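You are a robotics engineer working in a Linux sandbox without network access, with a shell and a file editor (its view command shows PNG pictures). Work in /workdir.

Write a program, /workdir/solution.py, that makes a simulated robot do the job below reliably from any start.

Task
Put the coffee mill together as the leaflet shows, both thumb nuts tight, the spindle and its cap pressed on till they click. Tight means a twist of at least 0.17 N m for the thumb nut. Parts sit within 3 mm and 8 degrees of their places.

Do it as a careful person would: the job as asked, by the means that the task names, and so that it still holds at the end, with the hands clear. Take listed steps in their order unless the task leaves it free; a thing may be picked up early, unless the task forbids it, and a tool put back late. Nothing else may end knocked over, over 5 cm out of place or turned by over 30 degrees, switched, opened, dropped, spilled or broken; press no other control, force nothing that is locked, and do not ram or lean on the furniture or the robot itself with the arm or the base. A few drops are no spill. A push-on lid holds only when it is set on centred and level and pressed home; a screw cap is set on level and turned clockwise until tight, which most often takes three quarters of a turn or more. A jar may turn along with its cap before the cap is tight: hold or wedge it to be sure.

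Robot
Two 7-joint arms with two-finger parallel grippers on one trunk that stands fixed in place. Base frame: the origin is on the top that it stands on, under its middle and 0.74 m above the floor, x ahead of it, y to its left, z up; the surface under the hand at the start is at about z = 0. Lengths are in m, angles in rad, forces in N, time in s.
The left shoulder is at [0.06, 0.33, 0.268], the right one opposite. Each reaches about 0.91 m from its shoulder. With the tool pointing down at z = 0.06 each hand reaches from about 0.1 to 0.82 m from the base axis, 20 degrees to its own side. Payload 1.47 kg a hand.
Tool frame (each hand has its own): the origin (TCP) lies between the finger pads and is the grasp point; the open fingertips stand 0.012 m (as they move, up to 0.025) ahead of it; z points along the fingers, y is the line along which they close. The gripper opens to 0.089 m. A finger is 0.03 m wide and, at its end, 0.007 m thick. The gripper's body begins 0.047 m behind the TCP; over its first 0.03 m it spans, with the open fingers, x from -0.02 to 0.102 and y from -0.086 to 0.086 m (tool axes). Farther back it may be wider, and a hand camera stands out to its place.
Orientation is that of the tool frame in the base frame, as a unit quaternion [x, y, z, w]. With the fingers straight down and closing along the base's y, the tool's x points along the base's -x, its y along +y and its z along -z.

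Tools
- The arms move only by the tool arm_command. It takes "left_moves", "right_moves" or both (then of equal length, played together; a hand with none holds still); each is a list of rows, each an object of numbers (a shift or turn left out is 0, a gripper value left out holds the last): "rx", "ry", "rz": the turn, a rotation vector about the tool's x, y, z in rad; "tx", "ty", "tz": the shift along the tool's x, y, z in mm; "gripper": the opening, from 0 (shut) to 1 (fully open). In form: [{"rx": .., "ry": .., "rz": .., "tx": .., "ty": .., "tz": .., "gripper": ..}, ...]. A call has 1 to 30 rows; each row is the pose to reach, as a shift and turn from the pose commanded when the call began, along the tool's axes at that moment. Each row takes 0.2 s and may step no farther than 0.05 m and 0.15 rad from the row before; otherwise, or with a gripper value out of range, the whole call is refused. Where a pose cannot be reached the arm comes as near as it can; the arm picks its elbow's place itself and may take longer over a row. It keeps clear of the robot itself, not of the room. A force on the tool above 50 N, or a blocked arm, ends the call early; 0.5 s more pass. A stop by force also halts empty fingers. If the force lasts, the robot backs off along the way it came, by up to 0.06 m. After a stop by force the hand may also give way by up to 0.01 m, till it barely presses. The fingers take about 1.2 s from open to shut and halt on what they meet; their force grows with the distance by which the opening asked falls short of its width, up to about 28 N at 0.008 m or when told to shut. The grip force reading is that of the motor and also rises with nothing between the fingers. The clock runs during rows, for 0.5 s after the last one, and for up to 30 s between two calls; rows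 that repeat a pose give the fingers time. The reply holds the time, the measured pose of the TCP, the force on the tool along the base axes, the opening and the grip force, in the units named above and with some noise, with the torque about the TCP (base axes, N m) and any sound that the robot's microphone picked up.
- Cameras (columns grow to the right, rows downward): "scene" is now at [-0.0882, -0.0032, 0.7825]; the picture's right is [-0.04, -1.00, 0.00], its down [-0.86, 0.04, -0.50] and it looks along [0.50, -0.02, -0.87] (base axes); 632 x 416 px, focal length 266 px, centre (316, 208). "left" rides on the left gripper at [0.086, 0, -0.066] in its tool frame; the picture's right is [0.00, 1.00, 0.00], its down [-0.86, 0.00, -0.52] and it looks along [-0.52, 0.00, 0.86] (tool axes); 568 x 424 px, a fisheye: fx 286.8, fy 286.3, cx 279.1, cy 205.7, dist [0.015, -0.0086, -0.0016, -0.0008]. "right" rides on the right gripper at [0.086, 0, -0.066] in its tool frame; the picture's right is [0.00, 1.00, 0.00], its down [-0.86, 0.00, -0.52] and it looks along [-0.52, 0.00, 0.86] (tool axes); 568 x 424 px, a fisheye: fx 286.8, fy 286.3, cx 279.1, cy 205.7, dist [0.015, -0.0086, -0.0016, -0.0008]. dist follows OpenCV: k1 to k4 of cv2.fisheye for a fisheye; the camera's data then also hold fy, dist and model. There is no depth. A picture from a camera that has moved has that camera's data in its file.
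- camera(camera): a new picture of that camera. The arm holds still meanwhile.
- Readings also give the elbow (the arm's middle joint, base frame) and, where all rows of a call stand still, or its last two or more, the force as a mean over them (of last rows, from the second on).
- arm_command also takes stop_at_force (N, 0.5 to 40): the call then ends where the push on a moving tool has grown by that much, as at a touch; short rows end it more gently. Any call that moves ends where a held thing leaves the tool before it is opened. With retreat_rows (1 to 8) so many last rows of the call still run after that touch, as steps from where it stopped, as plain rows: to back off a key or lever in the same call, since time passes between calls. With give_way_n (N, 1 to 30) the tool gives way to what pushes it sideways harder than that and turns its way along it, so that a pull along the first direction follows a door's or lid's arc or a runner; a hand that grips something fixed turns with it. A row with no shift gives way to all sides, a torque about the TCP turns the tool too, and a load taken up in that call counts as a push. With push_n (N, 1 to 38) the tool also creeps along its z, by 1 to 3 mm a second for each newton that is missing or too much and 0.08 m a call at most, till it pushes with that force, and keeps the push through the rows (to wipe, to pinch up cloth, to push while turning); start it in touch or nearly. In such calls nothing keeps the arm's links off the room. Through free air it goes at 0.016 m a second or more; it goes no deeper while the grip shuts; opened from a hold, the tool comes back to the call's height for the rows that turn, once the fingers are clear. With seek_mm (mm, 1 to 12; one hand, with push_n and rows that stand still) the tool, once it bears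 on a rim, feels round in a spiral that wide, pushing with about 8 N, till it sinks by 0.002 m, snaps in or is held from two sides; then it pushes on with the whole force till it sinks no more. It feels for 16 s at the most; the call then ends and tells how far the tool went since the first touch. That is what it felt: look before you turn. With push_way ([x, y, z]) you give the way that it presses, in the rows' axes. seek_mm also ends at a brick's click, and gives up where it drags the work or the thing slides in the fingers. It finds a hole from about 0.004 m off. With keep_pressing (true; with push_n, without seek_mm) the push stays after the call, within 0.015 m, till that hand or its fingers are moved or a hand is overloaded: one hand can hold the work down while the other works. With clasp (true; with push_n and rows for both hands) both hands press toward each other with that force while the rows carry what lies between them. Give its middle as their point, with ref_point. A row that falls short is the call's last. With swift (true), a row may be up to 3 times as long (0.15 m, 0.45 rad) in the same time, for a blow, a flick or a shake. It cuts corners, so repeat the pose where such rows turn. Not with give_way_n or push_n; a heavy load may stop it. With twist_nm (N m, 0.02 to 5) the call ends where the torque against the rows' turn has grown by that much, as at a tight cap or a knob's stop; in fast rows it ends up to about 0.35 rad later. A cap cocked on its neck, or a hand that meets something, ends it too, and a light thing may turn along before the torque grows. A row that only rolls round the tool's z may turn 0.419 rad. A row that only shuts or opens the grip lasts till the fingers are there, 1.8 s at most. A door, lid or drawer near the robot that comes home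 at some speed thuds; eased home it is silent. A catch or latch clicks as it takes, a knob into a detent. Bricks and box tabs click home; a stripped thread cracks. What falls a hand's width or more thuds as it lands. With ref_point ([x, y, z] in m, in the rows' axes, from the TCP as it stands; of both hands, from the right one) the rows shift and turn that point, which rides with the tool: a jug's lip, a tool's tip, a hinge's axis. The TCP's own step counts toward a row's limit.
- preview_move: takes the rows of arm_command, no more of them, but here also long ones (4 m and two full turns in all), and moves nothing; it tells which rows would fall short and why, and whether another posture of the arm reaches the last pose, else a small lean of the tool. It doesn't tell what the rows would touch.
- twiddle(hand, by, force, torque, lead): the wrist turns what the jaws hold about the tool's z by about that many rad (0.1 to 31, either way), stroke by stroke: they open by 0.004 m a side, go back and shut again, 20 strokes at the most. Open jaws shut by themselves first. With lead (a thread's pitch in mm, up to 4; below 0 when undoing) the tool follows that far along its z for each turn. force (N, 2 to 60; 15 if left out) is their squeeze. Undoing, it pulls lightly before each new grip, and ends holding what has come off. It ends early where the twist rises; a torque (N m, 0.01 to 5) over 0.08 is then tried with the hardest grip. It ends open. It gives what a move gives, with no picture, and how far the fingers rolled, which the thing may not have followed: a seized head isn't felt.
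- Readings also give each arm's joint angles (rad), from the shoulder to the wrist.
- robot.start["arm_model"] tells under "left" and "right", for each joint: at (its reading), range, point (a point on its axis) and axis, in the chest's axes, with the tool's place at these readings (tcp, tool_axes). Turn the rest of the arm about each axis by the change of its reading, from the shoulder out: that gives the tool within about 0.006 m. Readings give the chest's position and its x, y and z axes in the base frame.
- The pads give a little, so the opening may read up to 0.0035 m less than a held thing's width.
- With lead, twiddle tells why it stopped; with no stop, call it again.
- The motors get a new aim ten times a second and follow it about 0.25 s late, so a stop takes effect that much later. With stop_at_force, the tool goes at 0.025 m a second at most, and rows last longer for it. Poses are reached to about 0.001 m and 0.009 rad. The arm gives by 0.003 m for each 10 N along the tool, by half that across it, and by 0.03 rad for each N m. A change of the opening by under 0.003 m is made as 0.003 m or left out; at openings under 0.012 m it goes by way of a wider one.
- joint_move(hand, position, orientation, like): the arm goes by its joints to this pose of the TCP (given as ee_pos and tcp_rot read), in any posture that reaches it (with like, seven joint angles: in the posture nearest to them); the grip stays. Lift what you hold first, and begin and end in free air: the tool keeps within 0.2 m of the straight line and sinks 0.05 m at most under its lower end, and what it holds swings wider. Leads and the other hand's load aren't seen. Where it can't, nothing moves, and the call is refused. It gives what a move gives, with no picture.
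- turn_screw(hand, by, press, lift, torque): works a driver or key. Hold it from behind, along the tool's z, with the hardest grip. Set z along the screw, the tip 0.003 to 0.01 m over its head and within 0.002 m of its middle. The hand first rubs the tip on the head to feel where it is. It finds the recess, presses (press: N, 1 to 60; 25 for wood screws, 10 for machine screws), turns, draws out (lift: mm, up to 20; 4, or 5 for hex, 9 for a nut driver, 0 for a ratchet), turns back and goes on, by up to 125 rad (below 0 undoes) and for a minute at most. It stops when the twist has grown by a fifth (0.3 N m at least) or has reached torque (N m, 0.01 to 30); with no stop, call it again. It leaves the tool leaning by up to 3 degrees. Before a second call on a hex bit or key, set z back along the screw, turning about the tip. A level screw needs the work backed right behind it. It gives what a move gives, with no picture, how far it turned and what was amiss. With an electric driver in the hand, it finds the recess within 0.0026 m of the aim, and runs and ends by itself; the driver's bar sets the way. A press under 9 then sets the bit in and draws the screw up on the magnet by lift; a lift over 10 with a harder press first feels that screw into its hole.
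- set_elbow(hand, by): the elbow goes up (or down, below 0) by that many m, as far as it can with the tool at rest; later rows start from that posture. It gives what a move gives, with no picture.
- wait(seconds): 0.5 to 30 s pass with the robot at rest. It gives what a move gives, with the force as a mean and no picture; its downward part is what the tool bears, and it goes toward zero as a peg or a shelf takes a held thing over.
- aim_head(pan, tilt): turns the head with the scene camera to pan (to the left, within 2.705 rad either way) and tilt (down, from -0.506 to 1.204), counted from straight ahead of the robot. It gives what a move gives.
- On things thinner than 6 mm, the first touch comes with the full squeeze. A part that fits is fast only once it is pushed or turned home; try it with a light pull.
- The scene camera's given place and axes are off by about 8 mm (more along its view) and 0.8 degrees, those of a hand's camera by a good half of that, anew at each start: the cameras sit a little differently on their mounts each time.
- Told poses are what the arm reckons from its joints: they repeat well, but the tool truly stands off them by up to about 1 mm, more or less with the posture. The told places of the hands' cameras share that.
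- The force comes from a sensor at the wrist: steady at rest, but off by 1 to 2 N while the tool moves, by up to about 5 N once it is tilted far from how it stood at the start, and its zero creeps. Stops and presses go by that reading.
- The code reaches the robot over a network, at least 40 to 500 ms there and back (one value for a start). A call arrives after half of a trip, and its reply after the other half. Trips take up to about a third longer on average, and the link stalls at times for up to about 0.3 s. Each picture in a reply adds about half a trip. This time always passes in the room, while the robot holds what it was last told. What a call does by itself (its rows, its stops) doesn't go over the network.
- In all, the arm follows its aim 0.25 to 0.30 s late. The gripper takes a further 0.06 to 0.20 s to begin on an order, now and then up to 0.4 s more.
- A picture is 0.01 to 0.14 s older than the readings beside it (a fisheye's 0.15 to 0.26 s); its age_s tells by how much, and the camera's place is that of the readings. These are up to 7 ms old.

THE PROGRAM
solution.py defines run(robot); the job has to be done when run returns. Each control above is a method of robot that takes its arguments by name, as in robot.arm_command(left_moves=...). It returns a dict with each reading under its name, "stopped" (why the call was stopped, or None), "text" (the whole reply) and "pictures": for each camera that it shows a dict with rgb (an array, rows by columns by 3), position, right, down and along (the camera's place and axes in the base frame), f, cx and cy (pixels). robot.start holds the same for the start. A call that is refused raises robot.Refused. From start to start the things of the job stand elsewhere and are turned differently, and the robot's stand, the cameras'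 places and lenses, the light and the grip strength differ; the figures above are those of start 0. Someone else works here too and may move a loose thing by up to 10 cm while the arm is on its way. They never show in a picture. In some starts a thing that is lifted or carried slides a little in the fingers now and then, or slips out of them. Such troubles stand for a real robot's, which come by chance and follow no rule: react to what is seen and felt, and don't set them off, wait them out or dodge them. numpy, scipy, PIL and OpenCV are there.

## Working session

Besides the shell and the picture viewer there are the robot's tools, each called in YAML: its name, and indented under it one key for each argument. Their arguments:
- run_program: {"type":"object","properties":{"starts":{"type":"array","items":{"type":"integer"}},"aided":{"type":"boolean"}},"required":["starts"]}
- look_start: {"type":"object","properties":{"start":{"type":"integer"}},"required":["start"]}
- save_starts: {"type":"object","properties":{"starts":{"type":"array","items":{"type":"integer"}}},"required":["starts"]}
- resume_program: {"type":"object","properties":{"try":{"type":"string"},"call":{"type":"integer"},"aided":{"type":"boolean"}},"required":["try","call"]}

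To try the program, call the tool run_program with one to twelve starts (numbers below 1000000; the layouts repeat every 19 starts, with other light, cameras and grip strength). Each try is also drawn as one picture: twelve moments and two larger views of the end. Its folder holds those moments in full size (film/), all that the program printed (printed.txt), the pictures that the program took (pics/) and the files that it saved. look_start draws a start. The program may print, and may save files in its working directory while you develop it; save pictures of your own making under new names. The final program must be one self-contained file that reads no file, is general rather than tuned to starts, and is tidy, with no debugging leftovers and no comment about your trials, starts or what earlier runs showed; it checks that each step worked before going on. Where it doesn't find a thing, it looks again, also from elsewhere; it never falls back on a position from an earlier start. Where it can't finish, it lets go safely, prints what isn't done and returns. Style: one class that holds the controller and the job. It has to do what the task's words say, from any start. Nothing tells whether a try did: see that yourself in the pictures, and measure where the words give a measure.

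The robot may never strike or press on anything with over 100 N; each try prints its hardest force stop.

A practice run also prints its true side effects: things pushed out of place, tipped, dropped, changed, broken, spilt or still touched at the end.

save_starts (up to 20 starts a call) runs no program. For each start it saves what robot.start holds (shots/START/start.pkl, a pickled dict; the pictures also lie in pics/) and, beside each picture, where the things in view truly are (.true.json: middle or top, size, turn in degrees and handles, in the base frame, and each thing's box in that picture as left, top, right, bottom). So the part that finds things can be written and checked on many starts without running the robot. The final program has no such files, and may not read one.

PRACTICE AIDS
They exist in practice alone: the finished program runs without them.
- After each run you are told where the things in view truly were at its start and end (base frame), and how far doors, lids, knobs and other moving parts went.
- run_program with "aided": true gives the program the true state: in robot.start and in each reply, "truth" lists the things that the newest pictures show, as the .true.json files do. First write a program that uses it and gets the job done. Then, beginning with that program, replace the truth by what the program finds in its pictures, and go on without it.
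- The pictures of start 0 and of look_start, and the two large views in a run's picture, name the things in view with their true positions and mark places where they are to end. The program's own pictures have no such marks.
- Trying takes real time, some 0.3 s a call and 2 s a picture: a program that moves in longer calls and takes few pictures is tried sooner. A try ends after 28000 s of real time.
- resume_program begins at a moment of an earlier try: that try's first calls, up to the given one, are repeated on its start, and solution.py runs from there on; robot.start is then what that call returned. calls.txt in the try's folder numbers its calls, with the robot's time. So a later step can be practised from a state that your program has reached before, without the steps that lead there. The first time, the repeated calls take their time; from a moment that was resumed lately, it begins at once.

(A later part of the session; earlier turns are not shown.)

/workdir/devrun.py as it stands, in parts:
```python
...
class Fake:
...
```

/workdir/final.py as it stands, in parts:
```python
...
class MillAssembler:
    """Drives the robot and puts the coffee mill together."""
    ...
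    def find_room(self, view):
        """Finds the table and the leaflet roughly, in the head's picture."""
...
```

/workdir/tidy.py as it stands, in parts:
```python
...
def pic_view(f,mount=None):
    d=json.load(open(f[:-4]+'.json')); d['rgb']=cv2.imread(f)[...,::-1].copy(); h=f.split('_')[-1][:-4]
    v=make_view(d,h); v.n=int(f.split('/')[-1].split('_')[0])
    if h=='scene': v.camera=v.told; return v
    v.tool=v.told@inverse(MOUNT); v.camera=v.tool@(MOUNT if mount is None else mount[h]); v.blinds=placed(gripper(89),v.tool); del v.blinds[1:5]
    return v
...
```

run_program:
  starts: [71,72,73,74,75,76,77,78,79,80,81,82]

```text
start 71: the program ran to its end; ended at 1604 s after 712 calls; force stops 0; side effects: none; picture: runs/033_start71/film.png
truly, at the start (base frame, m): coffee mill case middle [0.294, -0.013, 0.072], turned 162.0 degrees; grounds box middle [0.214, 0.342, 0.024], turned 177.0 degrees; cone burr middle [0.421, 0.414, 0.012], turned 116.0 degrees; ring burr middle [0.213, 0.119, 0.018], turned -67.0 degrees; burr spring middle [0.339, 0.226, 0.019], turned -95.0 degrees; thrust washer middle [0.264, 0.233, 0.018], turned -95.0 degrees; copper hopper middle [0.328, 0.423, 0.025], turned -101.0 degrees; bridge bar middle [0.46, -0.2, 0.02], turned -90.0 degrees; grind collar middle [0.475, -0.42, 0.009], turned 107.0 degrees; crank arm middle [0.54, -0.372, 0.013], turned -59.0 degrees; crank grip middle [0.442, -0.05, 0.018], turned 19.0 degrees; mill spindle middle [0.406, 0.134, 0.063], turned -95.0 degrees; thumb nut middle [0.136, -0.145, 0.007], turned 87.0 degrees; thumb nut middle [0.135, -0.253, 0.007], turned 86.0 degrees; spindle cap middle [0.346, -0.249, 0.016], turned -113.0 degrees; blue burr board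 middle [0.334, 0.221, 0.017], turned -95.0 degrees
truly, at the end (base frame, m): coffee mill case middle [0.294, -0.013, 0.072], turned 162.0 degrees; cone burr middle [0.294, -0.013, 0.084], turned -144.0 degrees; ring burr middle [0.294, -0.012, 0.072], turned 40.0 degrees; burr spring middle [0.294, -0.013, 0.107], turned -155.0 degrees; thrust washer middle [0.294, -0.013, 0.119], turned -120.0 degrees; copper hopper middle [0.295, -0.013, 0.097], turned -165.0 degrees; bridge bar middle [0.294, -0.012, 0.126], turned -18.0 degrees; grind collar middle [0.294, -0.013, 0.139], turned 93.0 degrees; crank arm middle [0.259, -0.001, 0.159], turned 161.0 degrees; crank grip middle [0.222, 0.012, 0.167], turned 120.0 degrees; mill spindle middle [0.294, -0.013, 0.115], turned 42.0 degrees; thumb nut middle [0.336, -0.026, 0.136], turned -8.0 degrees; thumb nut middle [0.252, 0.001, 0.136], turned 20.0 degrees; spindle cap middle [0.294, -0.013, 0.169], turned -155.0 degrees
Trouble at 190 s, with the drawer: something is in the way of the drawer.
Trouble at 236 s, with the drawer: something is in the way of the drawer.
Trouble at 286 s, with the drawer: something is in the way of the drawer.
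Trouble at 342 s, with the drawer: no way for the arm.
Trouble at 823 s, with the bridge: the bridge slipped out of the fingers.
Trouble at 1125 s, with the second nut: the nut slipped out of the fingers.
The coffee mill is put together.

start 72: the program ran to its end; ended at 1432 s after 614 calls; force stops 0; side effects: none; picture: runs/033_start72/film.png
truly, at the start (base frame, m): coffee mill case middle [0.178, 0.004, 0.072], turned -159.0 degrees; grounds box middle [0.507, 0.287, 0.019], turned 27.0 degrees; cone burr middle [0.304, 0.051, 0.012], turned 65.0 degrees; ring burr middle [0.191, 0.453, 0.012], turned 70.0 degrees; burr spring middle [0.273, 0.221, 0.019], turned -24.0 degrees; thrust washer middle [0.21, 0.25, 0.018], turned -90.0 degrees; copper hopper middle [0.154, 0.14, 0.03], turned 100.0 degrees; bridge bar middle [0.36, -0.2, 0.02], turned -90.0 degrees; grind collar middle [0.366, -0.111, 0.014], turned -94.0 degrees; crank arm middle [0.149, -0.139, 0.018], turned 41.0 degrees; crank grip middle [0.357, -0.066, 0.018], turned 160.0 degrees; mill spindle middle [0.36, 0.165, 0.063], turned -90.0 degrees; thumb nut middle [0.425, -0.316, 0.007], turned 116.0 degrees; thumb nut middle [0.24, -0.417, 0.007], turned 149.0 degrees; spindle cap middle [0.245, -0.217, 0.016], turned -90.0 degrees; coffee mill leaflet middle [0.512, -0.021, 0.133], turned -93.0 degrees
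truly, at the end (base frame, m): coffee mill case middle [0.178, 0.004, 0.072], turned -159.0 degrees; grounds box middle [0.17, 0.023, 0.031], turned -159.0 degrees; cone burr middle [0.178, 0.004, 0.084], turned 115.0 degrees; ring burr middle [0.177, 0.004, 0.072], turned -101.0 degrees; burr spring middle [0.178, 0.004, 0.107], turned -78.0 degrees; thrust washer middle [0.178, 0.004, 0.119], turned -39.0 degrees; copper hopper middle [0.177, 0.004, 0.097], turned 69.0 degrees; bridge bar middle [0.178, 0.003, 0.126], turned -159.0 degrees; grind collar middle [0.178, 0.004, 0.138], turned -150.0 degrees; crank arm middle [0.144, -0.01, 0.159], turned -157.0 degrees; crank grip middle [0.108, -0.025, 0.167], turned -132.0 degrees; mill spindle middle [0.178, 0.004, 0.115], turned 111.0 degrees; thumb nut middle [0.219, 0.02, 0.136], turned 107.0 degrees; thumb nut middle [0.137, -0.012, 0.136], turned -118.0 degrees; spindle cap middle [0.178, 0.004, 0.169], turned -53.0 degrees
Trouble at 462 s, with the ring: the ring would not go on.
The coffee mill is put together.

start 73: the program ran to its end; ended at 1377 s after 549 calls; force stops 0; side effects: none; picture: runs/033_start73/film.png
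truly, at the start (base frame, m): coffee mill case middle [0.242, 0.0, 0.072], turned -173.0 degrees; grounds box middle [0.224, 0.442, 0.019], turned 77.0 degrees; cone burr middle [0.386, 0.281, 0.02], turned -147.0 degrees; ring burr middle [0.417, 0.349, 0.02], turned -14.0 degrees; burr spring middle [0.304, 0.216, 0.019], turned 134.0 degrees; thrust washer middle [0.26, 0.25, 0.018], turned -90.0 degrees; copper hopper middle [0.078, 0.16, 0.025], turned 4.0 degrees; bridge bar middle [0.41, -0.2, 0.02], turned -90.0 degrees; grind collar middle [0.492, -0.25, 0.009], turned -40.0 degrees; crank arm middle [0.25, -0.245, 0.021], turned 1.0 degrees; crank grip middle [0.296, -0.343, 0.026], turned 21.0 degrees; mill spindle middle [0.41, 0.165, 0.063], turned -90.0 degrees; thumb nut middle [0.301, -0.195, 0.015], turned -119.0 degrees; thumb nut middle [0.402, -0.067, 0.007], turned -2.0 degrees; spindle cap middle [0.308, -0.284, 0.016], turned -163.0 degrees; coffee mill leaflet middle [0.554, 0.022, 0.133], turned -89.0 degrees
truly, at the end (base frame, m): coffee mill case middle [0.242, 0.0, 0.072], turned -173.0 degrees; grounds box middle [0.239, 0.02, 0.031], turned -173.0 degrees; cone burr middle [0.243, -0.001, 0.084], turned 133.0 degrees; ring burr middle [0.242, 0.0, 0.072], turned -112.0 degrees; burr spring middle [0.242, -0.001, 0.107], turned 125.0 degrees; thrust washer middle [0.243, -0.001, 0.119], turned -65.0 degrees; copper hopper middle [0.242, 0.0, 0.097], turned 80.0 degrees; bridge bar middle [0.243, 0.0, 0.126], turned -173.0 degrees; grind collar middle [0.242, 0.0, 0.139], turned -152.0 degrees; crank arm middle [0.206, -0.006, 0.159], turned -172.0 degrees; crank grip middle [0.167, -0.011, 0.167], turned 58.0 degrees; thumb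 nut middle [0.199, -0.006, 0.136], turned 151.0 degrees; thumb nut middle [0.286, 0.005, 0.136], turned 29.0 degrees; spindle cap middle [0.242, 0.0, 0.169], turned 24.0 degrees
Trouble at 487 s, with the hopper: the hopper slipped out of the fingers.
The coffee mill is put together.

start 74: the program ran to its end; ended at 1809 s after 776 calls; force stops 0; side effects: none; picture: runs/033_start74/film.png
truly, at the start (base frame, m): coffee mill case middle [0.344, 0.034, 0.072], turned -85.0 degrees; grounds box middle [0.387, 0.161, 0.026], turned -84.0 degrees; cone burr middle [0.312, 0.373, 0.02], turned 102.0 degrees; ring burr middle [0.459, 0.425, 0.019], turned -133.0 degrees; burr spring middle [0.356, 0.28, 0.019], turned -64.0 degrees; thrust washer middle [0.31, 0.3, 0.018], turned -90.0 degrees; copper hopper middle [0.184, 0.19, 0.025], turned -82.0 degrees; bridge bar middle [0.46, -0.15, 0.02], turned -90.0 degrees; grind collar middle [0.218, -0.106, 0.009], turned 44.0 degrees; crank arm middle [0.462, -0.029, 0.017], turned 61.0 degrees; crank grip middle [0.26, -0.061, 0.012], turned -36.0 degrees; mill spindle middle [0.46, 0.215, 0.063], turned -90.0 degrees; thumb nut middle [0.229, -0.369, 0.007], turned -64.0 degrees; thumb nut middle [0.152, -0.086, 0.007], turned 50.0 degrees; spindle cap middle [0.398, -0.24, 0.016], turned 11.0 degrees; blue burr board middle [0.38, 0.295, 0.017], turned -90.0 degrees
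truly, at the end (base frame, m): coffee mill case middle [0.344, 0.034, 0.072], turned -85.0 degrees; grounds box middle [0.324, 0.032, 0.031], turned -85.0 degrees; cone burr middle [0.344, 0.034, 0.084], turned -79.0 degrees; ring burr middle [0.345, 0.035, 0.072], turned 98.0 degrees; thrust washer middle [0.344, 0.034, 0.119], turned 171.0 degrees; copper hopper middle [0.344, 0.035, 0.097], turned 57.0 degrees; bridge bar middle [0.344, 0.034, 0.126], turned -86.0 degrees; grind collar middle [0.344, 0.034, 0.139], turned -130.0 degrees; crank arm middle [0.348, -0.003, 0.159], turned -84.0 degrees; crank grip middle [0.353, -0.042, 0.167], turned 108.0 degrees; thumb nut middle [0.348, -0.01, 0.136], turned -70.0 degrees; thumb nut middle [0.34, 0.078, 0.136], turned 41.0 degrees; spindle cap middle [0.344, 0.034, 0.169], turned -30.0 degrees
Trouble at 354 s, with the cone: the fingers did not close on the cone.
Trouble at 1636 s, with the grip: the grip was not found.
The coffee mill is put together.

start 75: the program ran to its end; ended at 797 s after 494 calls; force stops 0; side effects: none; picture: runs/033_start75/film.png
truly, at the start (base frame, m): coffee mill case middle [0.31, 0.032, 0.072], turned 176.0 degrees; grounds box middle [0.16, 0.165, 0.019], turned -76.0 degrees; cone burr middle [0.438, 0.374, 0.02], turned 47.0 degrees; ring burr middle [0.582, 0.324, 0.012], turned 132.0 degrees; burr spring middle [0.348, 0.318, 0.019], turned -19.0 degrees; thrust washer middle [0.31, 0.3, 0.018], turned -90.0 degrees; copper hopper middle [0.552, 0.467, 0.025], turned 47.0 degrees; bridge bar middle [0.451, -0.143, 0.02], turned -89.0 degrees; grind collar middle [0.176, -0.343, 0.009], turned 147.0 degrees; crank arm middle [0.333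, -0.14, 0.021], turned -93.0 degrees; crank grip middle [0.138, -0.224, 0.018], turned 137.0 degrees; mill spindle middle [0.46, 0.215, 0.063], turned -90.0 degrees; thumb nut middle [0.406, -0.357, 0.007], turned 91.0 degrees; thumb nut middle [0.549, -0.358, 0.007], turned 144.0 degrees; spindle cap middle [0.374, -0.15, 0.016], turned 84.0 degrees; blue burr board middle [0.38, 0.295, 0.017], turned -90.0 degrees
truly, at the end (base frame, m): coffee mill case middle [0.31, 0.032, 0.072], turned 176.0 degrees; grounds box middle [0.16, 0.165, 0.019], turned -76.0 degrees; cone burr middle [0.438, 0.374, 0.02], turned 47.0 degrees; ring burr middle [0.582, 0.324, 0.012], turned 132.0 degrees; burr spring middle [0.348, 0.318, 0.019], turned -19.0 degrees; thrust washer middle [0.31, 0.3, 0.018], turned -90.0 degrees; copper hopper middle [0.552, 0.467, 0.025], turned 47.0 degrees; bridge bar middle [0.451, -0.143, 0.02], turned -89.0 degrees; grind collar middle [0.176, -0.343, 0.009], turned 147.0 degrees; crank arm middle [0.333, -0.14, 0.021], turned -93.0 degrees; crank grip middle [0.138, -0.224, 0.018], turned 137.0 degrees; mill spindle middle [0.46, 0.215, 0.063], turned -90.0 degrees; thumb nut middle [0.406, -0.357, 0.007], turned 91.0 degrees; thumb nut middle [0.549, -0.358, 0.007], turned 144.0 degrees; spindle cap middle [0.374, -0.15, 0.016], turned 84.0 degrees
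Trouble at 47 s, with the drawer: the case was not seen well.
Trouble at 99 s, with the drawer: the case was not seen well.
Trouble at 147 s, with the drawer: the case was not seen well.
Trouble at 200 s, with the drawer: the case was not seen well.
Trouble at 250 s, with the drawer: the case was not seen well.
Trouble at 306 s, with the drawer: the case was not seen well.
Trouble at 360 s, with the drawer: the case was not seen well.
Trouble at 410 s, with the drawer: the case was not seen well.
Trouble at 458 s, with the drawer: the case was not seen well.
Trouble at 506 s, with the drawer: the case was not seen well.
Trouble at 554 s, with the drawer: the case was not seen well.
Trouble at 604 s, with the drawer: the case was not seen well.
Trouble at 647 s, with the drawer: the case was not seen well.
Trouble at 697 s, with the drawer: the case was not seen well.
Trouble at 740 s, with the drawer: the case was not seen well.
Trouble at 790 s, with the drawer: the case was not seen well.
Not done: drawer, spindle, cone, ring, spring, washer, hopper, bridge, first nut, second nut, collar, crank, cap, grip.

start 76: the program ran to its end; ended at 1229 s after 482 calls; force stops 0; side effects: none; picture: runs/033_start76/film.png
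truly, at the start (base frame, m): coffee mill case middle [0.284, -0.033, 0.072], turned -100.0 degrees; grounds box middle [0.286, 0.11, 0.027], turned -116.0 degrees; cone burr middle [0.441, 0.22, 0.02], turned 150.0 degrees; ring burr middle [0.452, 0.311, 0.02], turned 108.0 degrees; burr spring middle [0.394, 0.229, 0.019], turned -29.0 degrees; thrust washer middle [0.31, 0.2, 0.018], turned -90.0 degrees; copper hopper middle [0.18, 0.239, 0.025], turned -135.0 degrees; bridge bar middle [0.46, -0.25, 0.02], turned -90.0 degrees; grind collar middle [0.461, -0.463, 0.009], turned 127.0 degrees; crank arm middle [0.47, -0.373, 0.021], turned 89.0 degrees; crank grip middle [0.224, -0.293, 0.018], turned 90.0 degrees; mill spindle middle [0.46, 0.115, 0.063], turned -90.0 degrees; thumb nut middle [0.632, -0.347, 0.007], turned 39.0 degrees; thumb nut middle [0.35, -0.366, 0.015], turned 177.0 degrees; spindle cap middle [0.358, -0.281, 0.016], turned -89.0 degrees; blue crank board middle [0.38, -0.295, 0.01], turned -90.0 degrees
truly, at the end (base frame, m): coffee mill case middle [0.284, -0.033, 0.072], turned -100.0 degrees; grounds box middle [0.264, -0.03, 0.031], turned -100.0 degrees; cone burr middle [0.284, -0.033, 0.084], turned 35.0 degrees; ring burr middle [0.284, -0.033, 0.072], turned -157.0 degrees; copper hopper middle [0.285, -0.033, 0.097], turned -45.0 degrees; bridge bar middle [0.284, -0.033, 0.126], turned 80.0 degrees; grind collar middle [0.284, -0.033, 0.139], turned -63.0 degrees; crank arm middle [0.279, -0.07, 0.159], turned -97.0 degrees; crank grip middle [0.274, -0.109, 0.167], turned 127.0 degrees; thumb nut middle [0.277, -0.076, 0.136], turned -129.0 degrees; thumb nut middle [0.292, 0.01, 0.136], turned -21.0 degrees;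 spindle cap middle [0.284, -0.033, 0.169], turned -126.0 degrees
Trouble at 459 s, with the hopper: the hopper is no longer where it was.
The coffee mill is put together.

start 77: the program ran to its end; ended at 1669 s after 608 calls; force stops 0; side effects: none; picture: runs/033_start77/film.png
truly, at the start (base frame, m): coffee mill case middle [0.266, 0.098, 0.072], turned -90.0 degrees; grounds box middle [0.3, 0.28, 0.027], turned 103.0 degrees; cone burr middle [0.541, 0.343, 0.012], turned -91.0 degrees; ring burr middle [0.285, 0.483, 0.02], turned -110.0 degrees; burr spring middle [0.296, 0.39, 0.019], turned -77.0 degrees; thrust washer middle [0.222, 0.374, 0.018], turned -77.0 degrees; copper hopper middle [0.163, 0.503, 0.03], turned 118.0 degrees; bridge bar middle [0.41, -0.1, 0.02], turned -90.0 degrees; grind collar middle [0.093, -0.075, 0.009], turned -59.0 degrees; crank arm middle [0.195, -0.038, 0.018], turned -179.0 degrees; crank grip middle [0.171, -0.263, 0.018], turned 172.0 degrees; mill spindle middle [0.387, 0.323, 0.063], turned -77.0 degrees; thumb nut middle [0.276, -0.193, 0.015], turned -32.0 degrees; thumb nut middle [0.48, -0.2, 0.007], turned -158.0 degrees; spindle cap middle [0.345, -0.173, 0.016], turned -80.0 degrees; coffee mill leaflet middle [0.558, 0.067, 0.133], turned -89.0 degrees
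truly, at the end (base frame, m): coffee mill case middle [0.266, 0.098, 0.072], turned -90.0 degrees; grounds box middle [0.246, 0.099, 0.031], turned -90.0 degrees; cone burr middle [0.267, 0.098, 0.084], turned -141.0 degrees; burr spring middle [0.266, 0.099, 0.107], turned -135.0 degrees; thrust washer middle [0.267, 0.098, 0.119], turned -90.0 degrees; copper hopper middle [0.266, 0.097, 0.097], turned 28.0 degrees; bridge bar middle [0.266, 0.099, 0.126], turned 90.0 degrees; grind collar middle [0.267, 0.098, 0.139], turned 78.0 degrees; crank arm middle [0.266, 0.061, 0.159], turned -90.0 degrees; crank grip middle [0.266, 0.022, 0.167], turned 169.0 degrees; thumb nut middle [0.266, 0.142, 0.136], turned 99.0 degrees; thumb nut middle [0.266, 0.054, 0.136], turned 14.0 degrees; spindle cap middle [0.266, 0.098, 0.169], turned -171.0 degrees
Trouble at 203 s, with the drawer: the drawer slipped out of the fingers.
Trouble at 510 s, with the ring: the ring is no longer where it was.
The coffee mill is put together.

start 78: the program ran to its end; ended at 1228 s after 560 calls; force stops 0; side effects: none; picture: runs/033_start78/film.png
truly, at the start (base frame, m): coffee mill case middle [0.295, -0.052, 0.072], turned -69.0 degrees; grounds box middle [0.132, 0.072, 0.019], turned 21.0 degrees; cone burr middle [0.544, 0.219, 0.012], turned 83.0 degrees; ring burr middle [0.474, 0.382, 0.012], turned 140.0 degrees; burr spring middle [0.357, 0.185, 0.019], turned -180.0 degrees; thrust washer middle [0.31, 0.2, 0.018], turned -90.0 degrees; copper hopper middle [0.458, 0.023, 0.025], turned -103.0 degrees; bridge bar middle [0.46, -0.25, 0.02], turned -90.0 degrees; grind collar middle [0.534, -0.463, 0.009], turned -119.0 degrees; crank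 arm middle [0.322, -0.297, 0.026], turned 86.0 degrees; crank grip middle [0.481, -0.49, 0.018], turned 51.0 degrees; mill spindle middle [0.46, 0.115, 0.063], turned -90.0 degrees; thumb nut middle [0.343, -0.483, 0.007], turned -110.0 degrees; thumb nut middle [0.445, -0.338, 0.015], turned 95.0 degrees; spindle cap middle [0.39, -0.295, 0.016], turned -90.0 degrees; blue burr board middle [0.38, 0.195, 0.017], turned -90.0 degrees
truly, at the end (base frame, m): coffee mill case middle [0.295, -0.052, 0.072], turned -69.0 degrees; grounds box middle [0.276, -0.06, 0.031], turned -69.0 degrees; cone burr middle [0.295, -0.052, 0.084], turned -29.0 degrees; ring burr middle [0.295, -0.052, 0.072], turned -17.0 degrees; burr spring middle [0.294, -0.051, 0.107], turned -118.0 degrees; thrust washer middle [0.294, -0.052, 0.119], turned -144.0 degrees; copper hopper middle [0.294, -0.052, 0.097], turned -158.0 degrees; bridge bar middle [0.294, -0.053, 0.126], turned 111.0 degrees; grind collar middle [0.295, -0.052, 0.139], turned -158.0 degrees; crank arm middle [0.309, -0.086, 0.159], turned -68.0 degrees; crank grip middle [0.323, -0.122, 0.167], turned -3.0 degrees; mill spindle middle [0.295, -0.052, 0.115], turned 66.0 degrees; thumb nut middle [0.311, -0.093, 0.136], turned -51.0 degrees; thumb nut middle [0.279, -0.011, 0.136], turned -74.0 degrees; spindle cap middle [0.295, -0.052, 0.169], turned 64.0 degrees
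Trouble at 491 s, with the hopper: the hopper slipped out of the fingers.
The coffee mill is put together.

start 79: the program ran to its end; ended at 1338 s after 511 calls; force stops 0; side effects: none; picture: runs/033_start79/film.png
truly, at the start (base frame, m): coffee mill case middle [0.34, 0.014, 0.072], turned 88.0 degrees; grounds box middle [0.556, 0.381, 0.019], turned -58.0 degrees; cone burr middle [0.402, 0.112, 0.017], turned 95.0 degrees; ring burr middle [0.184, 0.129, 0.012], turned -95.0 degrees; burr spring middle [0.364, 0.217, 0.019], turned 134.0 degrees; thrust washer middle [0.31, 0.25, 0.018], turned -90.0 degrees; copper hopper middle [0.199, 0.271, 0.025], turned 43.0 degrees; bridge bar middle [0.46, -0.2, 0.02], turned -90.0 degrees; grind collar middle [0.388, -0.451, 0.009], turned -147.0 degrees; crank arm middle [0.361, -0.164, 0.021], turned -121.0 degrees; crank grip middle [0.186, -0.109, 0.018], turned -114.0 degrees; mill spindle middle [0.46, 0.165, 0.063], turned -90.0 degrees; thumb nut middle [0.365, -0.362, 0.015], turned 101.0 degrees; thumb nut middle [0.204, -0.232, 0.007], turned -86.0 degrees; spindle cap middle [0.358, -0.253, 0.016], turned 29.0 degrees; blue burr board middle [0.38, 0.245, 0.017], turned -90.0 degrees
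truly, at the end (base frame, m): coffee mill case middle [0.34, 0.014, 0.072], turned 88.0 degrees; grounds box middle [0.358, 0.014, 0.031], turned 88.0 degrees; cone burr middle [0.339, 0.014, 0.084], turned -142.0 degrees; ring burr middle [0.341, 0.015, 0.072], turned -22.0 degrees; copper hopper middle [0.34, 0.015, 0.097], turned 146.0 degrees; bridge bar middle [0.339, 0.015, 0.126], turned -92.0 degrees; grind collar middle [0.34, 0.014, 0.139], turned -118.0 degrees; crank arm middle [0.34, 0.051, 0.159], turned 89.0 degrees; crank grip middle [0.341, 0.091, 0.167], turned 81.0 degrees; thumb nut middle [0.341, 0.058, 0.136], turned -108.0 degrees; thumb nut middle [0.339, -0.03, 0.136], turned 120.0 degrees; spindle cap middle [0.34, 0.014, 0.169], turned 177.0 degrees
Trouble at 399 s, with the spring: the fingers did not close on the spring.
The coffee mill is put together.

start 80: the program ran to its end; ended at 1219 s after 497 calls; force stops 0; side effects: none; picture: runs/033_start80/film.png
truly, at the start (base frame, m): coffee mill case middle [0.257, -0.063, 0.072], turned 177.0 degrees; grounds box middle [0.259, 0.122, 0.027], turned 58.0 degrees; cone burr middle [0.377, 0.144, 0.02], turned 95.0 degrees; ring burr middle [0.495, 0.219, 0.012], turned -179.0 degrees; burr spring middle [0.294, 0.209, 0.019], turned -96.0 degrees; thrust washer middle [0.26, 0.2, 0.018], turned -90.0 degrees; copper hopper middle [0.278, 0.385, 0.025], turned 134.0 degrees; bridge bar middle [0.41, -0.25, 0.02], turned -90.0 degrees; grind collar middle [0.303, -0.404, 0.017], turned 6.0 degrees; crank arm middle [0.292, -0.172, 0.021], turned -164.0 degrees; crank grip middle [0.184, -0.199, 0.018], turned -170.0 degrees; mill spindle middle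 [0.41, 0.115, 0.063], turned -90.0 degrees; thumb nut middle [0.509, -0.358, 0.007], turned 149.0 degrees; thumb nut middle [0.26, -0.34, 0.015], turned 23.0 degrees; spindle cap middle [0.323, -0.263, 0.016], turned 61.0 degrees; coffee mill leaflet middle [0.562, -0.038, 0.133], turned -92.0 degrees
truly, at the end (base frame, m): coffee mill case middle [0.257, -0.063, 0.072], turned 177.0 degrees; grounds box middle [0.258, -0.043, 0.031], turned 177.0 degrees; cone burr middle [0.257, -0.063, 0.084], turned -108.0 degrees; ring burr middle [0.256, -0.064, 0.072], turned 28.0 degrees; burr spring middle [0.256, -0.063, 0.107], turned -119.0 degrees; copper hopper middle [0.256, -0.064, 0.097], turned 101.0 degrees; bridge bar middle [0.257, -0.062, 0.126], turned 177.0 degrees; grind collar middle [0.257, -0.063, 0.139], turned -161.0 degrees; crank arm middle [0.22, -0.062, 0.159], turned 179.0 degrees; crank grip middle [0.18, -0.061, 0.167], turned 114.0 degrees; thumb nut middle [0.213, -0.061, 0.136], turned -136.0 degrees; thumb nut middle [0.301, -0.066, 0.136], turned 53.0 degrees; spindle cap middle [0.257, -0.063, 0.169], turned -122.0 degrees
Trouble at 273 s, with the cone: the fingers did not close on the cone.
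The coffee mill is put together.

start 81: the program ran to its end; ended at 1147 s after 494 calls; force stops 0; side effects: none; picture: runs/033_start81/film.png
truly, at the start (base frame, m): coffee mill case middle [0.343, -0.089, 0.072], turned -174.0 degrees; grounds box middle [0.245, 0.085, 0.026], turned -87.0 degrees; cone burr middle [0.43, 0.104, 0.02], turned 19.0 degrees; ring burr middle [0.526, 0.328, 0.012], turned 107.0 degrees; burr spring middle [0.379, 0.126, 0.019], turned -54.0 degrees; thrust washer middle [0.293, 0.142, 0.018], turned -90.0 degrees; copper hopper middle [0.288, 0.278, 0.031], turned 109.0 degrees; bridge bar middle [0.46, -0.3, 0.02], turned -90.0 degrees; grind collar middle [0.663, -0.422, 0.009], turned -175.0 degrees; crank arm middle [0.41, -0.235, 0.021], turned 97.0 degrees; crank grip middle [0.183, -0.395, 0.018], turned -80.0 degrees; mill spindle middle [0.443, 0.056, 0.063], turned -90.0 degrees; thumb nut middle [0.197, -0.208, 0.007], turned -129.0 degrees; thumb nut middle [0.588, -0.371, 0.007], turned 70.0 degrees; spindle cap middle [0.336, -0.348, 0.016], turned -132.0 degrees; blue burr board middle [0.363, 0.136, 0.017], turned -90.0 degrees
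truly, at the end (base frame, m): coffee mill case middle [0.343, -0.089, 0.072], turned -174.0 degrees; grounds box middle [0.341, -0.069, 0.031], turned -174.0 degrees; cone burr middle [0.343, -0.089, 0.084], turned 69.0 degrees; ring burr middle [0.343, -0.089, 0.072], turned -158.0 degrees; burr spring middle [0.343, -0.088, 0.107], turned -93.0 degrees; thrust washer middle [0.342, -0.089, 0.119], turned 96.0 degrees; copper hopper middle [0.343, -0.089, 0.097], turned 85.0 degrees; bridge bar middle [0.343, -0.088, 0.126], turned -174.0 degrees; grind collar middle [0.342, -0.089, 0.138], turned 11.0 degrees; crank arm middle [0.306, -0.092, 0.159], turned -175.0 degrees; crank grip middle [0.267, -0.095, 0.167], turned -60.0 degrees; mill spindle middle [0.343, -0.089, 0.115], turned -159.0 degrees; thumb nut middle [0.386, -0.085, 0.136], turned 86.0 degrees; thumb nut middle [0.299, -0.093, 0.136], turned -156.0 degrees; spindle cap middle [0.343, -0.089, 0.169], turned -156.0 degrees
The coffee mill is put together.

start 82: the program ran to its end; ended at 2658 s after 1234 calls; force stops 0; side effects: none; picture: runs/033_start82/film.png
truly, at the start (base frame, m): coffee mill case middle [0.283, 0.023, 0.072], turned -83.0 degrees; grounds box middle [0.228, 0.184, 0.023], turned -104.0 degrees; cone burr middle [0.212, 0.262, 0.012], turned 163.0 degrees; ring burr middle [0.437, 0.477, 0.012], turned 177.0 degrees; burr spring middle [0.363, 0.292, 0.019], turned -169.0 degrees; thrust washer middle [0.31, 0.3, 0.018], turned -90.0 degrees; copper hopper middle [0.189, 0.456, 0.025], turned 170.0 degrees; bridge bar middle [0.46, -0.15, 0.02], turned -90.0 degrees; grind collar middle [0.189, -0.1, 0.009], turned 91.0 degrees; crank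 arm middle [0.242, -0.213, 0.013], turned 112.0 degrees; crank grip middle [0.33, -0.085, 0.026], turned 20.0 degrees; mill spindle middle [0.46, 0.215, 0.063], turned -90.0 degrees; thumb nut middle [0.481, -0.327, 0.011], turned -154.0 degrees; thumb nut middle [0.406, 0.108, 0.007], turned -5.0 degrees; spindle cap middle [0.376, -0.157, 0.016], turned 103.0 degrees; blue burr board middle [0.38, 0.295, 0.017], turned -90.0 degrees
truly, at the end (base frame, m): coffee mill case middle [0.283, 0.023, 0.072], turned -83.0 degrees; grounds box middle [0.263, 0.02, 0.031], turned -83.0 degrees; cone burr middle [0.283, 0.022, 0.084], turned -160.0 degrees; ring burr middle [0.437, 0.477, 0.012], turned 177.0 degrees; burr spring middle [0.363, 0.292, 0.019], turned -169.0 degrees; thrust washer middle [0.31, 0.3, 0.018], turned -90.0 degrees; copper hopper middle [0.189, 0.456, 0.025], turned 170.0 degrees; bridge bar middle [0.46, -0.15, 0.02], turned -90.0 degrees; grind collar middle [0.189, -0.1, 0.009], turned 91.0 degrees; crank arm middle [0.242, -0.213, 0.013], turned 112.0 degrees; crank grip middle [0.33, -0.085, 0.026], turned 20.0 degrees; mill spindle middle [0.283, 0.023, 0.115], turned -69.0 degrees; thumb nut middle [0.481, -0.327, 0.011], turned -154.0 degrees; thumb nut middle [0.406, 0.108, 0.007], turned -5.0 degrees; spindle cap middle [0.376, -0.157, 0.016], turned 103.0 degrees
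Trouble at 458 s, with the ring: the ring was not found.
Trouble at 590 s, with the ring: the ring was not found.
Trouble at 722 s, with the ring: the ring was not found.
Trouble at 957 s, with the ring: the ring was not found.
Trouble at 1099 s, with the ring: the ring was not found.
Trouble at 1241 s, with the ring: the ring was not found.
Trouble at 1381 s, with the ring: the ring was not found.
Trouble at 1524 s, with the ring: the ring was not found.
Trouble at 1664 s, with the ring: the ring was not found.
Trouble at 1803 s, with the ring: the ring was not found.
Trouble at 1944 s, with the ring: the ring was not found.
Trouble at 2086 s, with the ring: the ring was not found.
Trouble at 2230 s, with the ring: the ring was not found.
Trouble at 2369 s, with the ring: the ring was not found.
Trouble at 2510 s, with the ring: the ring was not found.
Trouble at 2650 s, with the ring: the ring was not found.
Not done: ring, spring, washer, hopper, bridge, first nut, second nut, collar, crank, cap, grip.
```

```bash
cd /workdir; cp solution.py fallback_033.py; cat src/h_find.py; cat tidy.py; cat t_pics.py; ls runs/033_start75/pics | head -30
```

```text
    # ------------------------------------------------------------ the room and the case

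    def overview(self):
        """A picture of the whole table from the head, with both hands out of the way."""
        for hand in HANDS:
            self.park(hand, 300)
        self.call("aim_head", pan=0.0, tilt=1.08)
        self.call("wait", seconds=0.5)
        view = make_view(self.call("camera", camera="scene")["pictures"]["scene"], "scene")
        view.camera = view.told
        return view

    def find_room(self, view):
        """Finds the table and the leaflet roughly, in the head's picture."""
        found = []
        for kind, ahead, turns_by in (("table", 300, (-2, 0, 2)), ("leaflet", 480, range(-9, 10, 3))):
            poses = [pose((ahead, 0, 0), turn(EZ * a * DEG)) for a in turns_by]
            rough = best_match([view], SHAPES[kind], poses, grid((160, 260), 7), 1.5)
            found.append(fit([view], SHAPES[kind], rough, sliding(10, 0.05), (4, 2)).pose)
        self.place_room(*found, margin=50)

    def refine_room(self, views):
        found = []
        for kind, T in (("table", self.table), ("leaflet", self.leaflet)):
            seen = sorted(views, key=lambda v: -len(traces(v, SHAPES[kind], T).points) / length(
                apply(T, SHAPES[kind].hull) - v.camera[:3, 3]).min())[:8]
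            poses = [T @ spin(EZ * a * DEG) for a in (-1.5, 0, 1.5)]
            rough = best_match(seen, SHAPES[kind], poses, grid(60, 3), 1.5)
            found.append(fit(seen, SHAPES[kind], rough, sliding(4, 0.02), (4, 2)).pose)
            print("  room", kind, step_between(T, found[-1])[[0, 1, 5]] * [1, 1, 57], found[-1][:2, 3])
        self.place_room(*found, margin=12)

    def place_room(self, table, leaflet, margin):
        """Sets up the walls, which stand along the table's far and left edges, and the leaflet."""
        self.table, self.leaflet = table, leaflet
        self.room = FLOOR + [moved(slab, pose(table[:3, 3])) for slab in slabs(SURROUNDINGS, margin)]
        sheet = block((-3, 60), (-214, 214), (-30, 306), "paper")
        prop = block((60, 195), (-214, 214), (0, 110), "paper")
        self.fixtures[:1] = [moved(body([*placed([sheet], spin(EY * 29.3 * DEG)), prop], 12), leaflet)]

    def spot_case(self, view):
        """The case's rough pose, from the green patch whose edges suit it best."""
        shifts = grid((330, 480), 5) + [350, 0, 0]
        colour = np.log(sample(view.rgb, project(view, (shifts + 45 * EZ).reshape(193, -1, 3))) + 14)
        green = (colour[..., 1] - np.maximum(colour[..., 0], colour[..., 2] - 0.03) > 0.02).astype(np.float32)
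        green = cv2.blur(green, (23, 23)).ravel()
        green[apply(inverse(self.leaflet), shifts)[:, 0] > -40] *= 0.5
        at = shifts[np.argmax(green)]
        poses = [pose(at, turn(EZ * a * DEG)) for a in range(0, 180, 5)]
        return best_match([view], SHAPES["case"], poses, grid(30, 3), 0)

    def case_in(self, view, near, reach):
        """The case's pose in one hand's view, near a pose or its quarter turn."""
        poses = [near @ spin(EZ * (a + b) * DEG) for a in (0, 90) for b in range(-9, 10, 3)]
        rough = best_match([view], SHAPES["case"], poses, grid(reach, 3), 1.5)
        return fit([view], SHAPES["case"], rough, [6, 6, 6, 0.02, 0.02, 0.05], (4, 3, 2))

    def calibrate(self, hand, views):
        """Finds how the hand's camera truly sits, from views of the case from several sides."""
        corners = SHAPES["case"].points[::25]
        seen = [(view, self.case_in(view, self.case, 24)) for view in views]
        marks = []
        for view, found in seen:
            T = found.pose if found.pose[:3, 0] @ self.case[:3, 0] > 0 else found.pose @ spin(EZ * np.pi)
            marks.append(project(view, apply(T, corners)))

        def unpack(x):
            return nudged(self.case, np.r_[x[:2], 0, 0, 0, x[2]]), nudged(np.eye(4), x[3:])

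        def misses(x):
            T, error = unpack(x)
            pixels = [project(recamera(view, error), apply(T, corners)) for view in views]
            return np.r_[np.ravel(np.array(pixels) - marks) / 3, x[3:] / LENS_SLACK]

        T, error = unpack(optimize.least_squares(misses, np.zeros(9), loss="soft_l1").x)
        found = fit([recamera(view, error) for view in views], SHAPES["case"], T, sliding(3, 0.02), (3, 2, 2),
                    lens=LENS_SLACK)
        self.mount[hand] = self.mount[hand] @ error @ found.error @ ROUNDING
        self.case = found.pose
        for view in views:
            view.camera = view.tool @ self.mount[hand]
        return found.support

    def study_case(self, hand):
        """Looks at the case from five sides and sets the hand's camera right by it."""
        middle = self.case[:3, 3] + 60 * EZ
        views = self.look_at(hand, middle, 260, heading_of(middle - shoulder(hand)), 20 * DEG)
        if not views:
            raise Trouble("no place to look at the case from")
        self.case = upright(self.case_in(views[0], self.case, 30).pose)
        for side, slant, distance, aside in ((90, 55, 220, 0), (10, 25, 190, 60), (-90, 55, 220, 0),
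                                             (190, 35, 280, -110)):
            side = heading_of(self.case[:3, 0]) + side * DEG
            target = middle + aside * level_way(side + np.pi / 2) - 0.4 * abs(aside) * level_way(side)
            views += self.look_at(hand, target, distance, side, slant * DEG)
        if self.calibrate(hand, views) < 0.25:
            raise Trouble("the case was not seen well")
        return views

    def find_opening(self, views):
        """Turns the case's frame so that its -y is the side where the wall is darker in the middle."""
        def wall(xs):
            return np.array(list(itertools.product(xs, [-52], (16, 22, 28, 34))))

        patches = wall((-20, -10, 0, 10, 20)), wall((-45, -37, 37, 45))
        shades = []
        for T in (self.case, self.case @ spin(EZ * np.pi)):
            total, weight = -0.2, 1.0
            for view in views:
                middle, flanks = (apply(T, p) for p in patches)
                eye, points = view.camera[:3, 3], np.r_[middle, flanks]
                seen = in_picture(view, project(view, points)) & ~hidden(self.screens(view), points, eye)
                if seen.mean() > 0.7 and length(eye - T[:3, 3]) < 450:
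                    tone = tints(sample(view.rgb, project(view, points)[None]))[0, :, 0]
                    inner = np.arange(len(points)) < len(middle)
                    share = 6 * (unit(eye - middle.mean(0)) @ -T[:3, 1]) ** 2
                    total += share * (np.median(tone[seen & inner]) - np.median(tone[seen & ~inner]))
                    weight += share
            edges = sum(agreement(v, SHAPES["case"], T, np.zeros((1, 3)))[0] for v in views)
            print("  opening", round(total / weight, 2), round(weight, 1), round(edges, 2))
            shades.append(total / weight - 2 * edges)
        if shades[1] < shades[0]:
            self.case = self.case @ spin(EZ * np.pi)
from devrun import *
import json,glob,io,contextlib
def pic_view(f,mount=None):
    d=json.load(open(f[:-4]+'.json')); d['rgb']=cv2.imread(f)[...,::-1].copy(); h=f.split('_')[-1][:-4]
    v=make_view(d,h); v.n=int(f.split('/')[-1].split('_')[0])
    if h=='scene': v.camera=v.told; return v
    v.tool=v.told@inverse(MOUNT); v.camera=v.tool@(MOUNT if mount is None else mount[h]); v.blinds=placed(gripper(89),v.tool); del v.blinds[1:5]
    return v
def pics(run): return sorted(glob.glob(f'runs/{run}/pics/*.png'),key=lambda f:int(f.split('/')[-1].split('_')[0]))
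def replay(run,parts=True):
    F=[f for f in pics(run) if '/000_' not in f]
    V=[pic_view(f) for f in F[:19]]
    m=MillAssembler(Fake({})); m.find_room(V[0]); m.case=m.spot_case(V[0])
    for k in (1,10):
        vs=V[k:k+5]; h=vs[0].hand; m.case=upright(m.case_in(vs[0],m.case,30).pose); m.calibrate(h,vs)
        for v in V[k:k+9]: assert v.hand==h; v.camera=v.tool@m.mount[h]
    V=V[1:]; m.refine_room(V); m.find_opening(V); m.learn_wood(V)
    if parts: m.find_boards(V); m.find_parts(V)
    m.unseen=[]
    return m,V
def later(m,run,*ns):
    out=[]
    for n in ns:
        v=pic_view(glob.glob(f'runs/{run}/pics/{n:03d}_*.png')[0],m.mount); v.wood=m.wood.get(v.hand); out.append(v)
    return out
def show(p): return f"{p.kind} {middle_of(p).round(0).tolist()} s={p.score:.2f} tilt={angle_between(p.pose[:3,2],EZ)/DEG:.0f}{' sure' if p.sure else ''}"
import sys,cv2,numpy as np,glob
run=sys.argv[1]; ims=[]
for n in sys.argv[2:]:
    f=glob.glob(f'runs/{run}/pics/{int(n):03d}_*.png')[0]; im=cv2.imread(f); im=cv2.resize(im,(568,424))
    im=(255*(im/255.)**0.7).astype(np.uint8); cv2.putText(im,f.split('/')[-1],(5,20),0,.7,(0,255,255),2); ims.append(im)
while len(ims)%3: ims.append(0*ims[0])
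cv2.imwrite('v/a.png',np.vstack([np.hstack(ims[i:i+3]) for i in range(0,len(ims),3)]))
000_left.json
000_left.png
000_right.json
000_right.png
000_scene.json
000_scene.png
008_scene.json
008_scene.png
015_right.json
015_right.png
022_right.json
022_right.png
026_right.json
026_right.png
032_right.json
032_right.png
038_right.json
038_right.png
047_scene.json
047_scene.png
055_right.json
055_right.png
061_right.json
061_right.png
065_right.json
065_right.png
071_right.json
071_right.png
077_right.json
077_right.png
```

```bash
cd /workdir && python t_pics.py 033_start75 8 15 22 26 32 38
```

```text
(no output)
```

View /workdir/v/a.png

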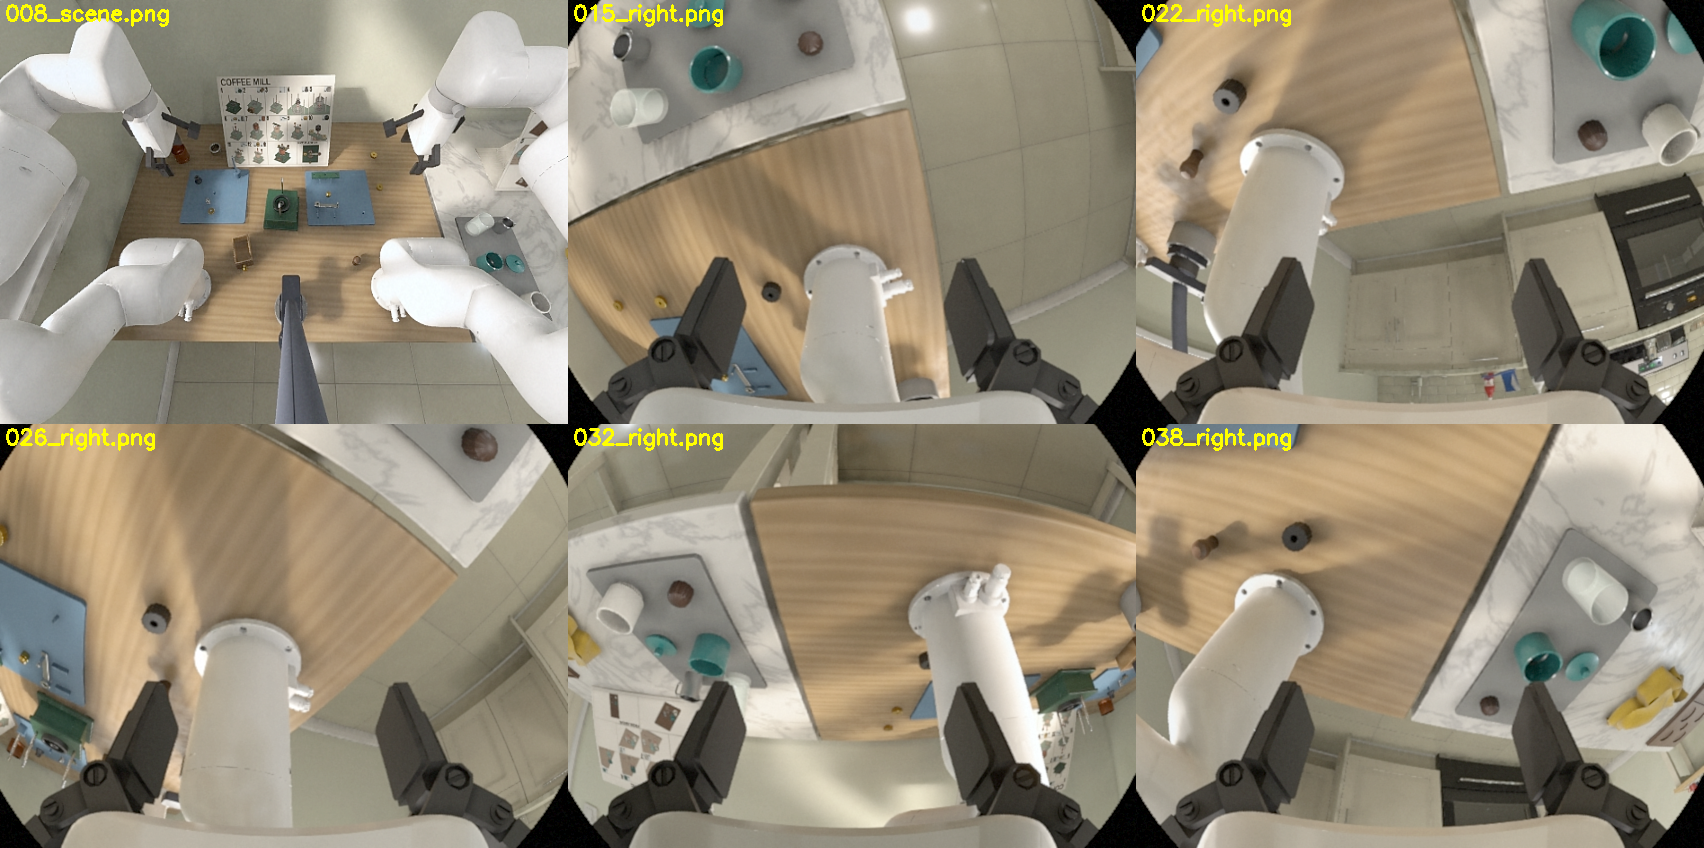

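```bash
cd /workdir && cat > t_spot.py <<'EOF'
from tidy import *
import re,os
items=[]
for d in sorted(glob.glob('runs/0[23]*_start*')):
    F=[f for f in glob.glob(d+'/pics/*_scene.png') if '/000_' not in f]
    if F and int(d[5:8])>=24: items.append((d[5:],sorted(F)[0]))
seen=set(); out=[]
for run,f in items:
    s=int(re.search(r'start(\d+)',run).group(1))
    if s in seen: continue
    seen.add(s)
    v=pic_view(f); m=MillAssembler(Fake({})); m.find_room(v)
    out.append((s,f,m.table,m.leaflet))
pickle.dump(out,open('spot.pkl','wb')); print(len(out))
EOF
time python t_spot.py; sed -n 1,66p src/d_vision.py; sed -n 84,95p src/d_vision.py
```

```text
68
# ---------------------------------------------------------------- pictures

EDGE_SCALE = 10000


def make_view(picture, hand):
    """A picture with its lens, its told place and its field of edge directions."""
    rgb = picture["rgb"].astype(np.float32)
    smooth = cv2.GaussianBlur(rgb, (0, 0), 0.7)
    tone = np.log(smooth + 14)
    gx = cv2.Scharr(tone, -1, 1, 0) / 32
    gy = cv2.Scharr(tone, -1, 0, 1) / 32
    xx, yy, xy = (gx * gx).mean(2), (gy * gy).mean(2), (gx * gy).mean(2)
    floor = 0.022 ** 2 + 2 * np.median(xx + yy)
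    axes = Rotation.from_matrix(np.c_[picture["right"], picture["down"], picture["along"]])
    edges = np.dstack([xx - yy, 2 * xy]) / (xx + yy + floor)[..., None]
    return Record(hand=hand, rgb=smooth, floor=floor, fields={0: np.int16(EDGE_SCALE * edges)},
                  told=pose(1000 * np.asarray(picture["position"]), axes.as_matrix()),
                  focal=np.array([picture["f"], picture.get("fy", picture["f"])]),
                  centre=np.array([picture["cx"], picture["cy"]]), dist=picture.get("dist"),
                  blinds=[])


def recamera(view, error):
    return Record(**{**vars(view), "camera": view.camera @ error})


def project(view, points):
    c = (points - view.camera[:3, 3]) @ view.camera[:3, :3]
    radius = np.hypot(c[..., 0], c[..., 1]) + 1e-9
    angle = np.arctan2(radius, c[..., 2])
    if view.dist is None:
        spread = np.tan(np.minimum(angle, 1.4))
    else:
        spread = angle * np.polyval([*view.dist[::-1], 1], np.minimum(angle, 1.4) ** 2)
    return c[..., :2] * (spread / radius)[..., None] * view.focal + view.centre


def in_picture(view, pixels, margin=4):
    size = np.array(view.rgb.shape[1::-1])
    inside = np.all((pixels > margin) & (pixels < size - 1 - margin), -1)
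    return inside if view.dist is None else inside & (length(pixels - view.centre) < 290)


def sample(image, pixels):
    """The image's values at pixels, given as rows of rows."""
    return cv2.remap(image, pixels.astype(np.float32), None, cv2.INTER_LINEAR,
                     borderMode=cv2.BORDER_REPLICATE)


def traces(view, thing, T, others=()):
    """The thing's edges in a view: points, pixels, normals, and how the pixels move with the points."""
    eye = view.camera[:3, 3]
    points, tangents = outline(thing, apply(inverse(T), eye))
    points, tangents = apply(T, points), tangents @ T[:3, :3].T
    pixels = project(view, points)
    keep = in_picture(view, pixels) & ~hidden([*view.blinds, *others], points, eye)
    keep &= length(np.cross(tangents, unit(points - eye))) > 0.25
    points, tangents, pixels = points[keep], tangents[keep], pixels[keep]
    rates = (project(view, points[:, None] + 0.05 * np.eye(3)) - pixels[:, None]) / 0.05
    along = np.einsum("nk,nkd->nd", tangents, rates)
    normals = unit(along[:, ::-1] * [1, -1])
    return Record(points=points, pixels=pixels, normals=normals, rates=rates,
                  across=np.einsum("nkd,nd->nk", rates, normals))


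    """How well the thing's edges lie along those in the view, for each shift of its pose."""
    trace = traces(view, thing, T)
    if len(trace.points) < 8:
        return np.zeros(len(shifts))
    blur = round(2 * blur) / 2
    if blur not in view.fields:
        view.fields[blur] = cv2.GaussianBlur(view.fields[0], (0, 0), blur)
    x, y = trace.normals.T
    found = sample(view.fields[blur], project_shifted(view, trace.points, shifts))
    return (found[..., 0] @ (x * x - y * y) + found[..., 1] @ (2 * x * y)) / (EDGE_SCALE * len(x))


real	1m4.714s
user	1m49.816s
sys	0m11.770s
```

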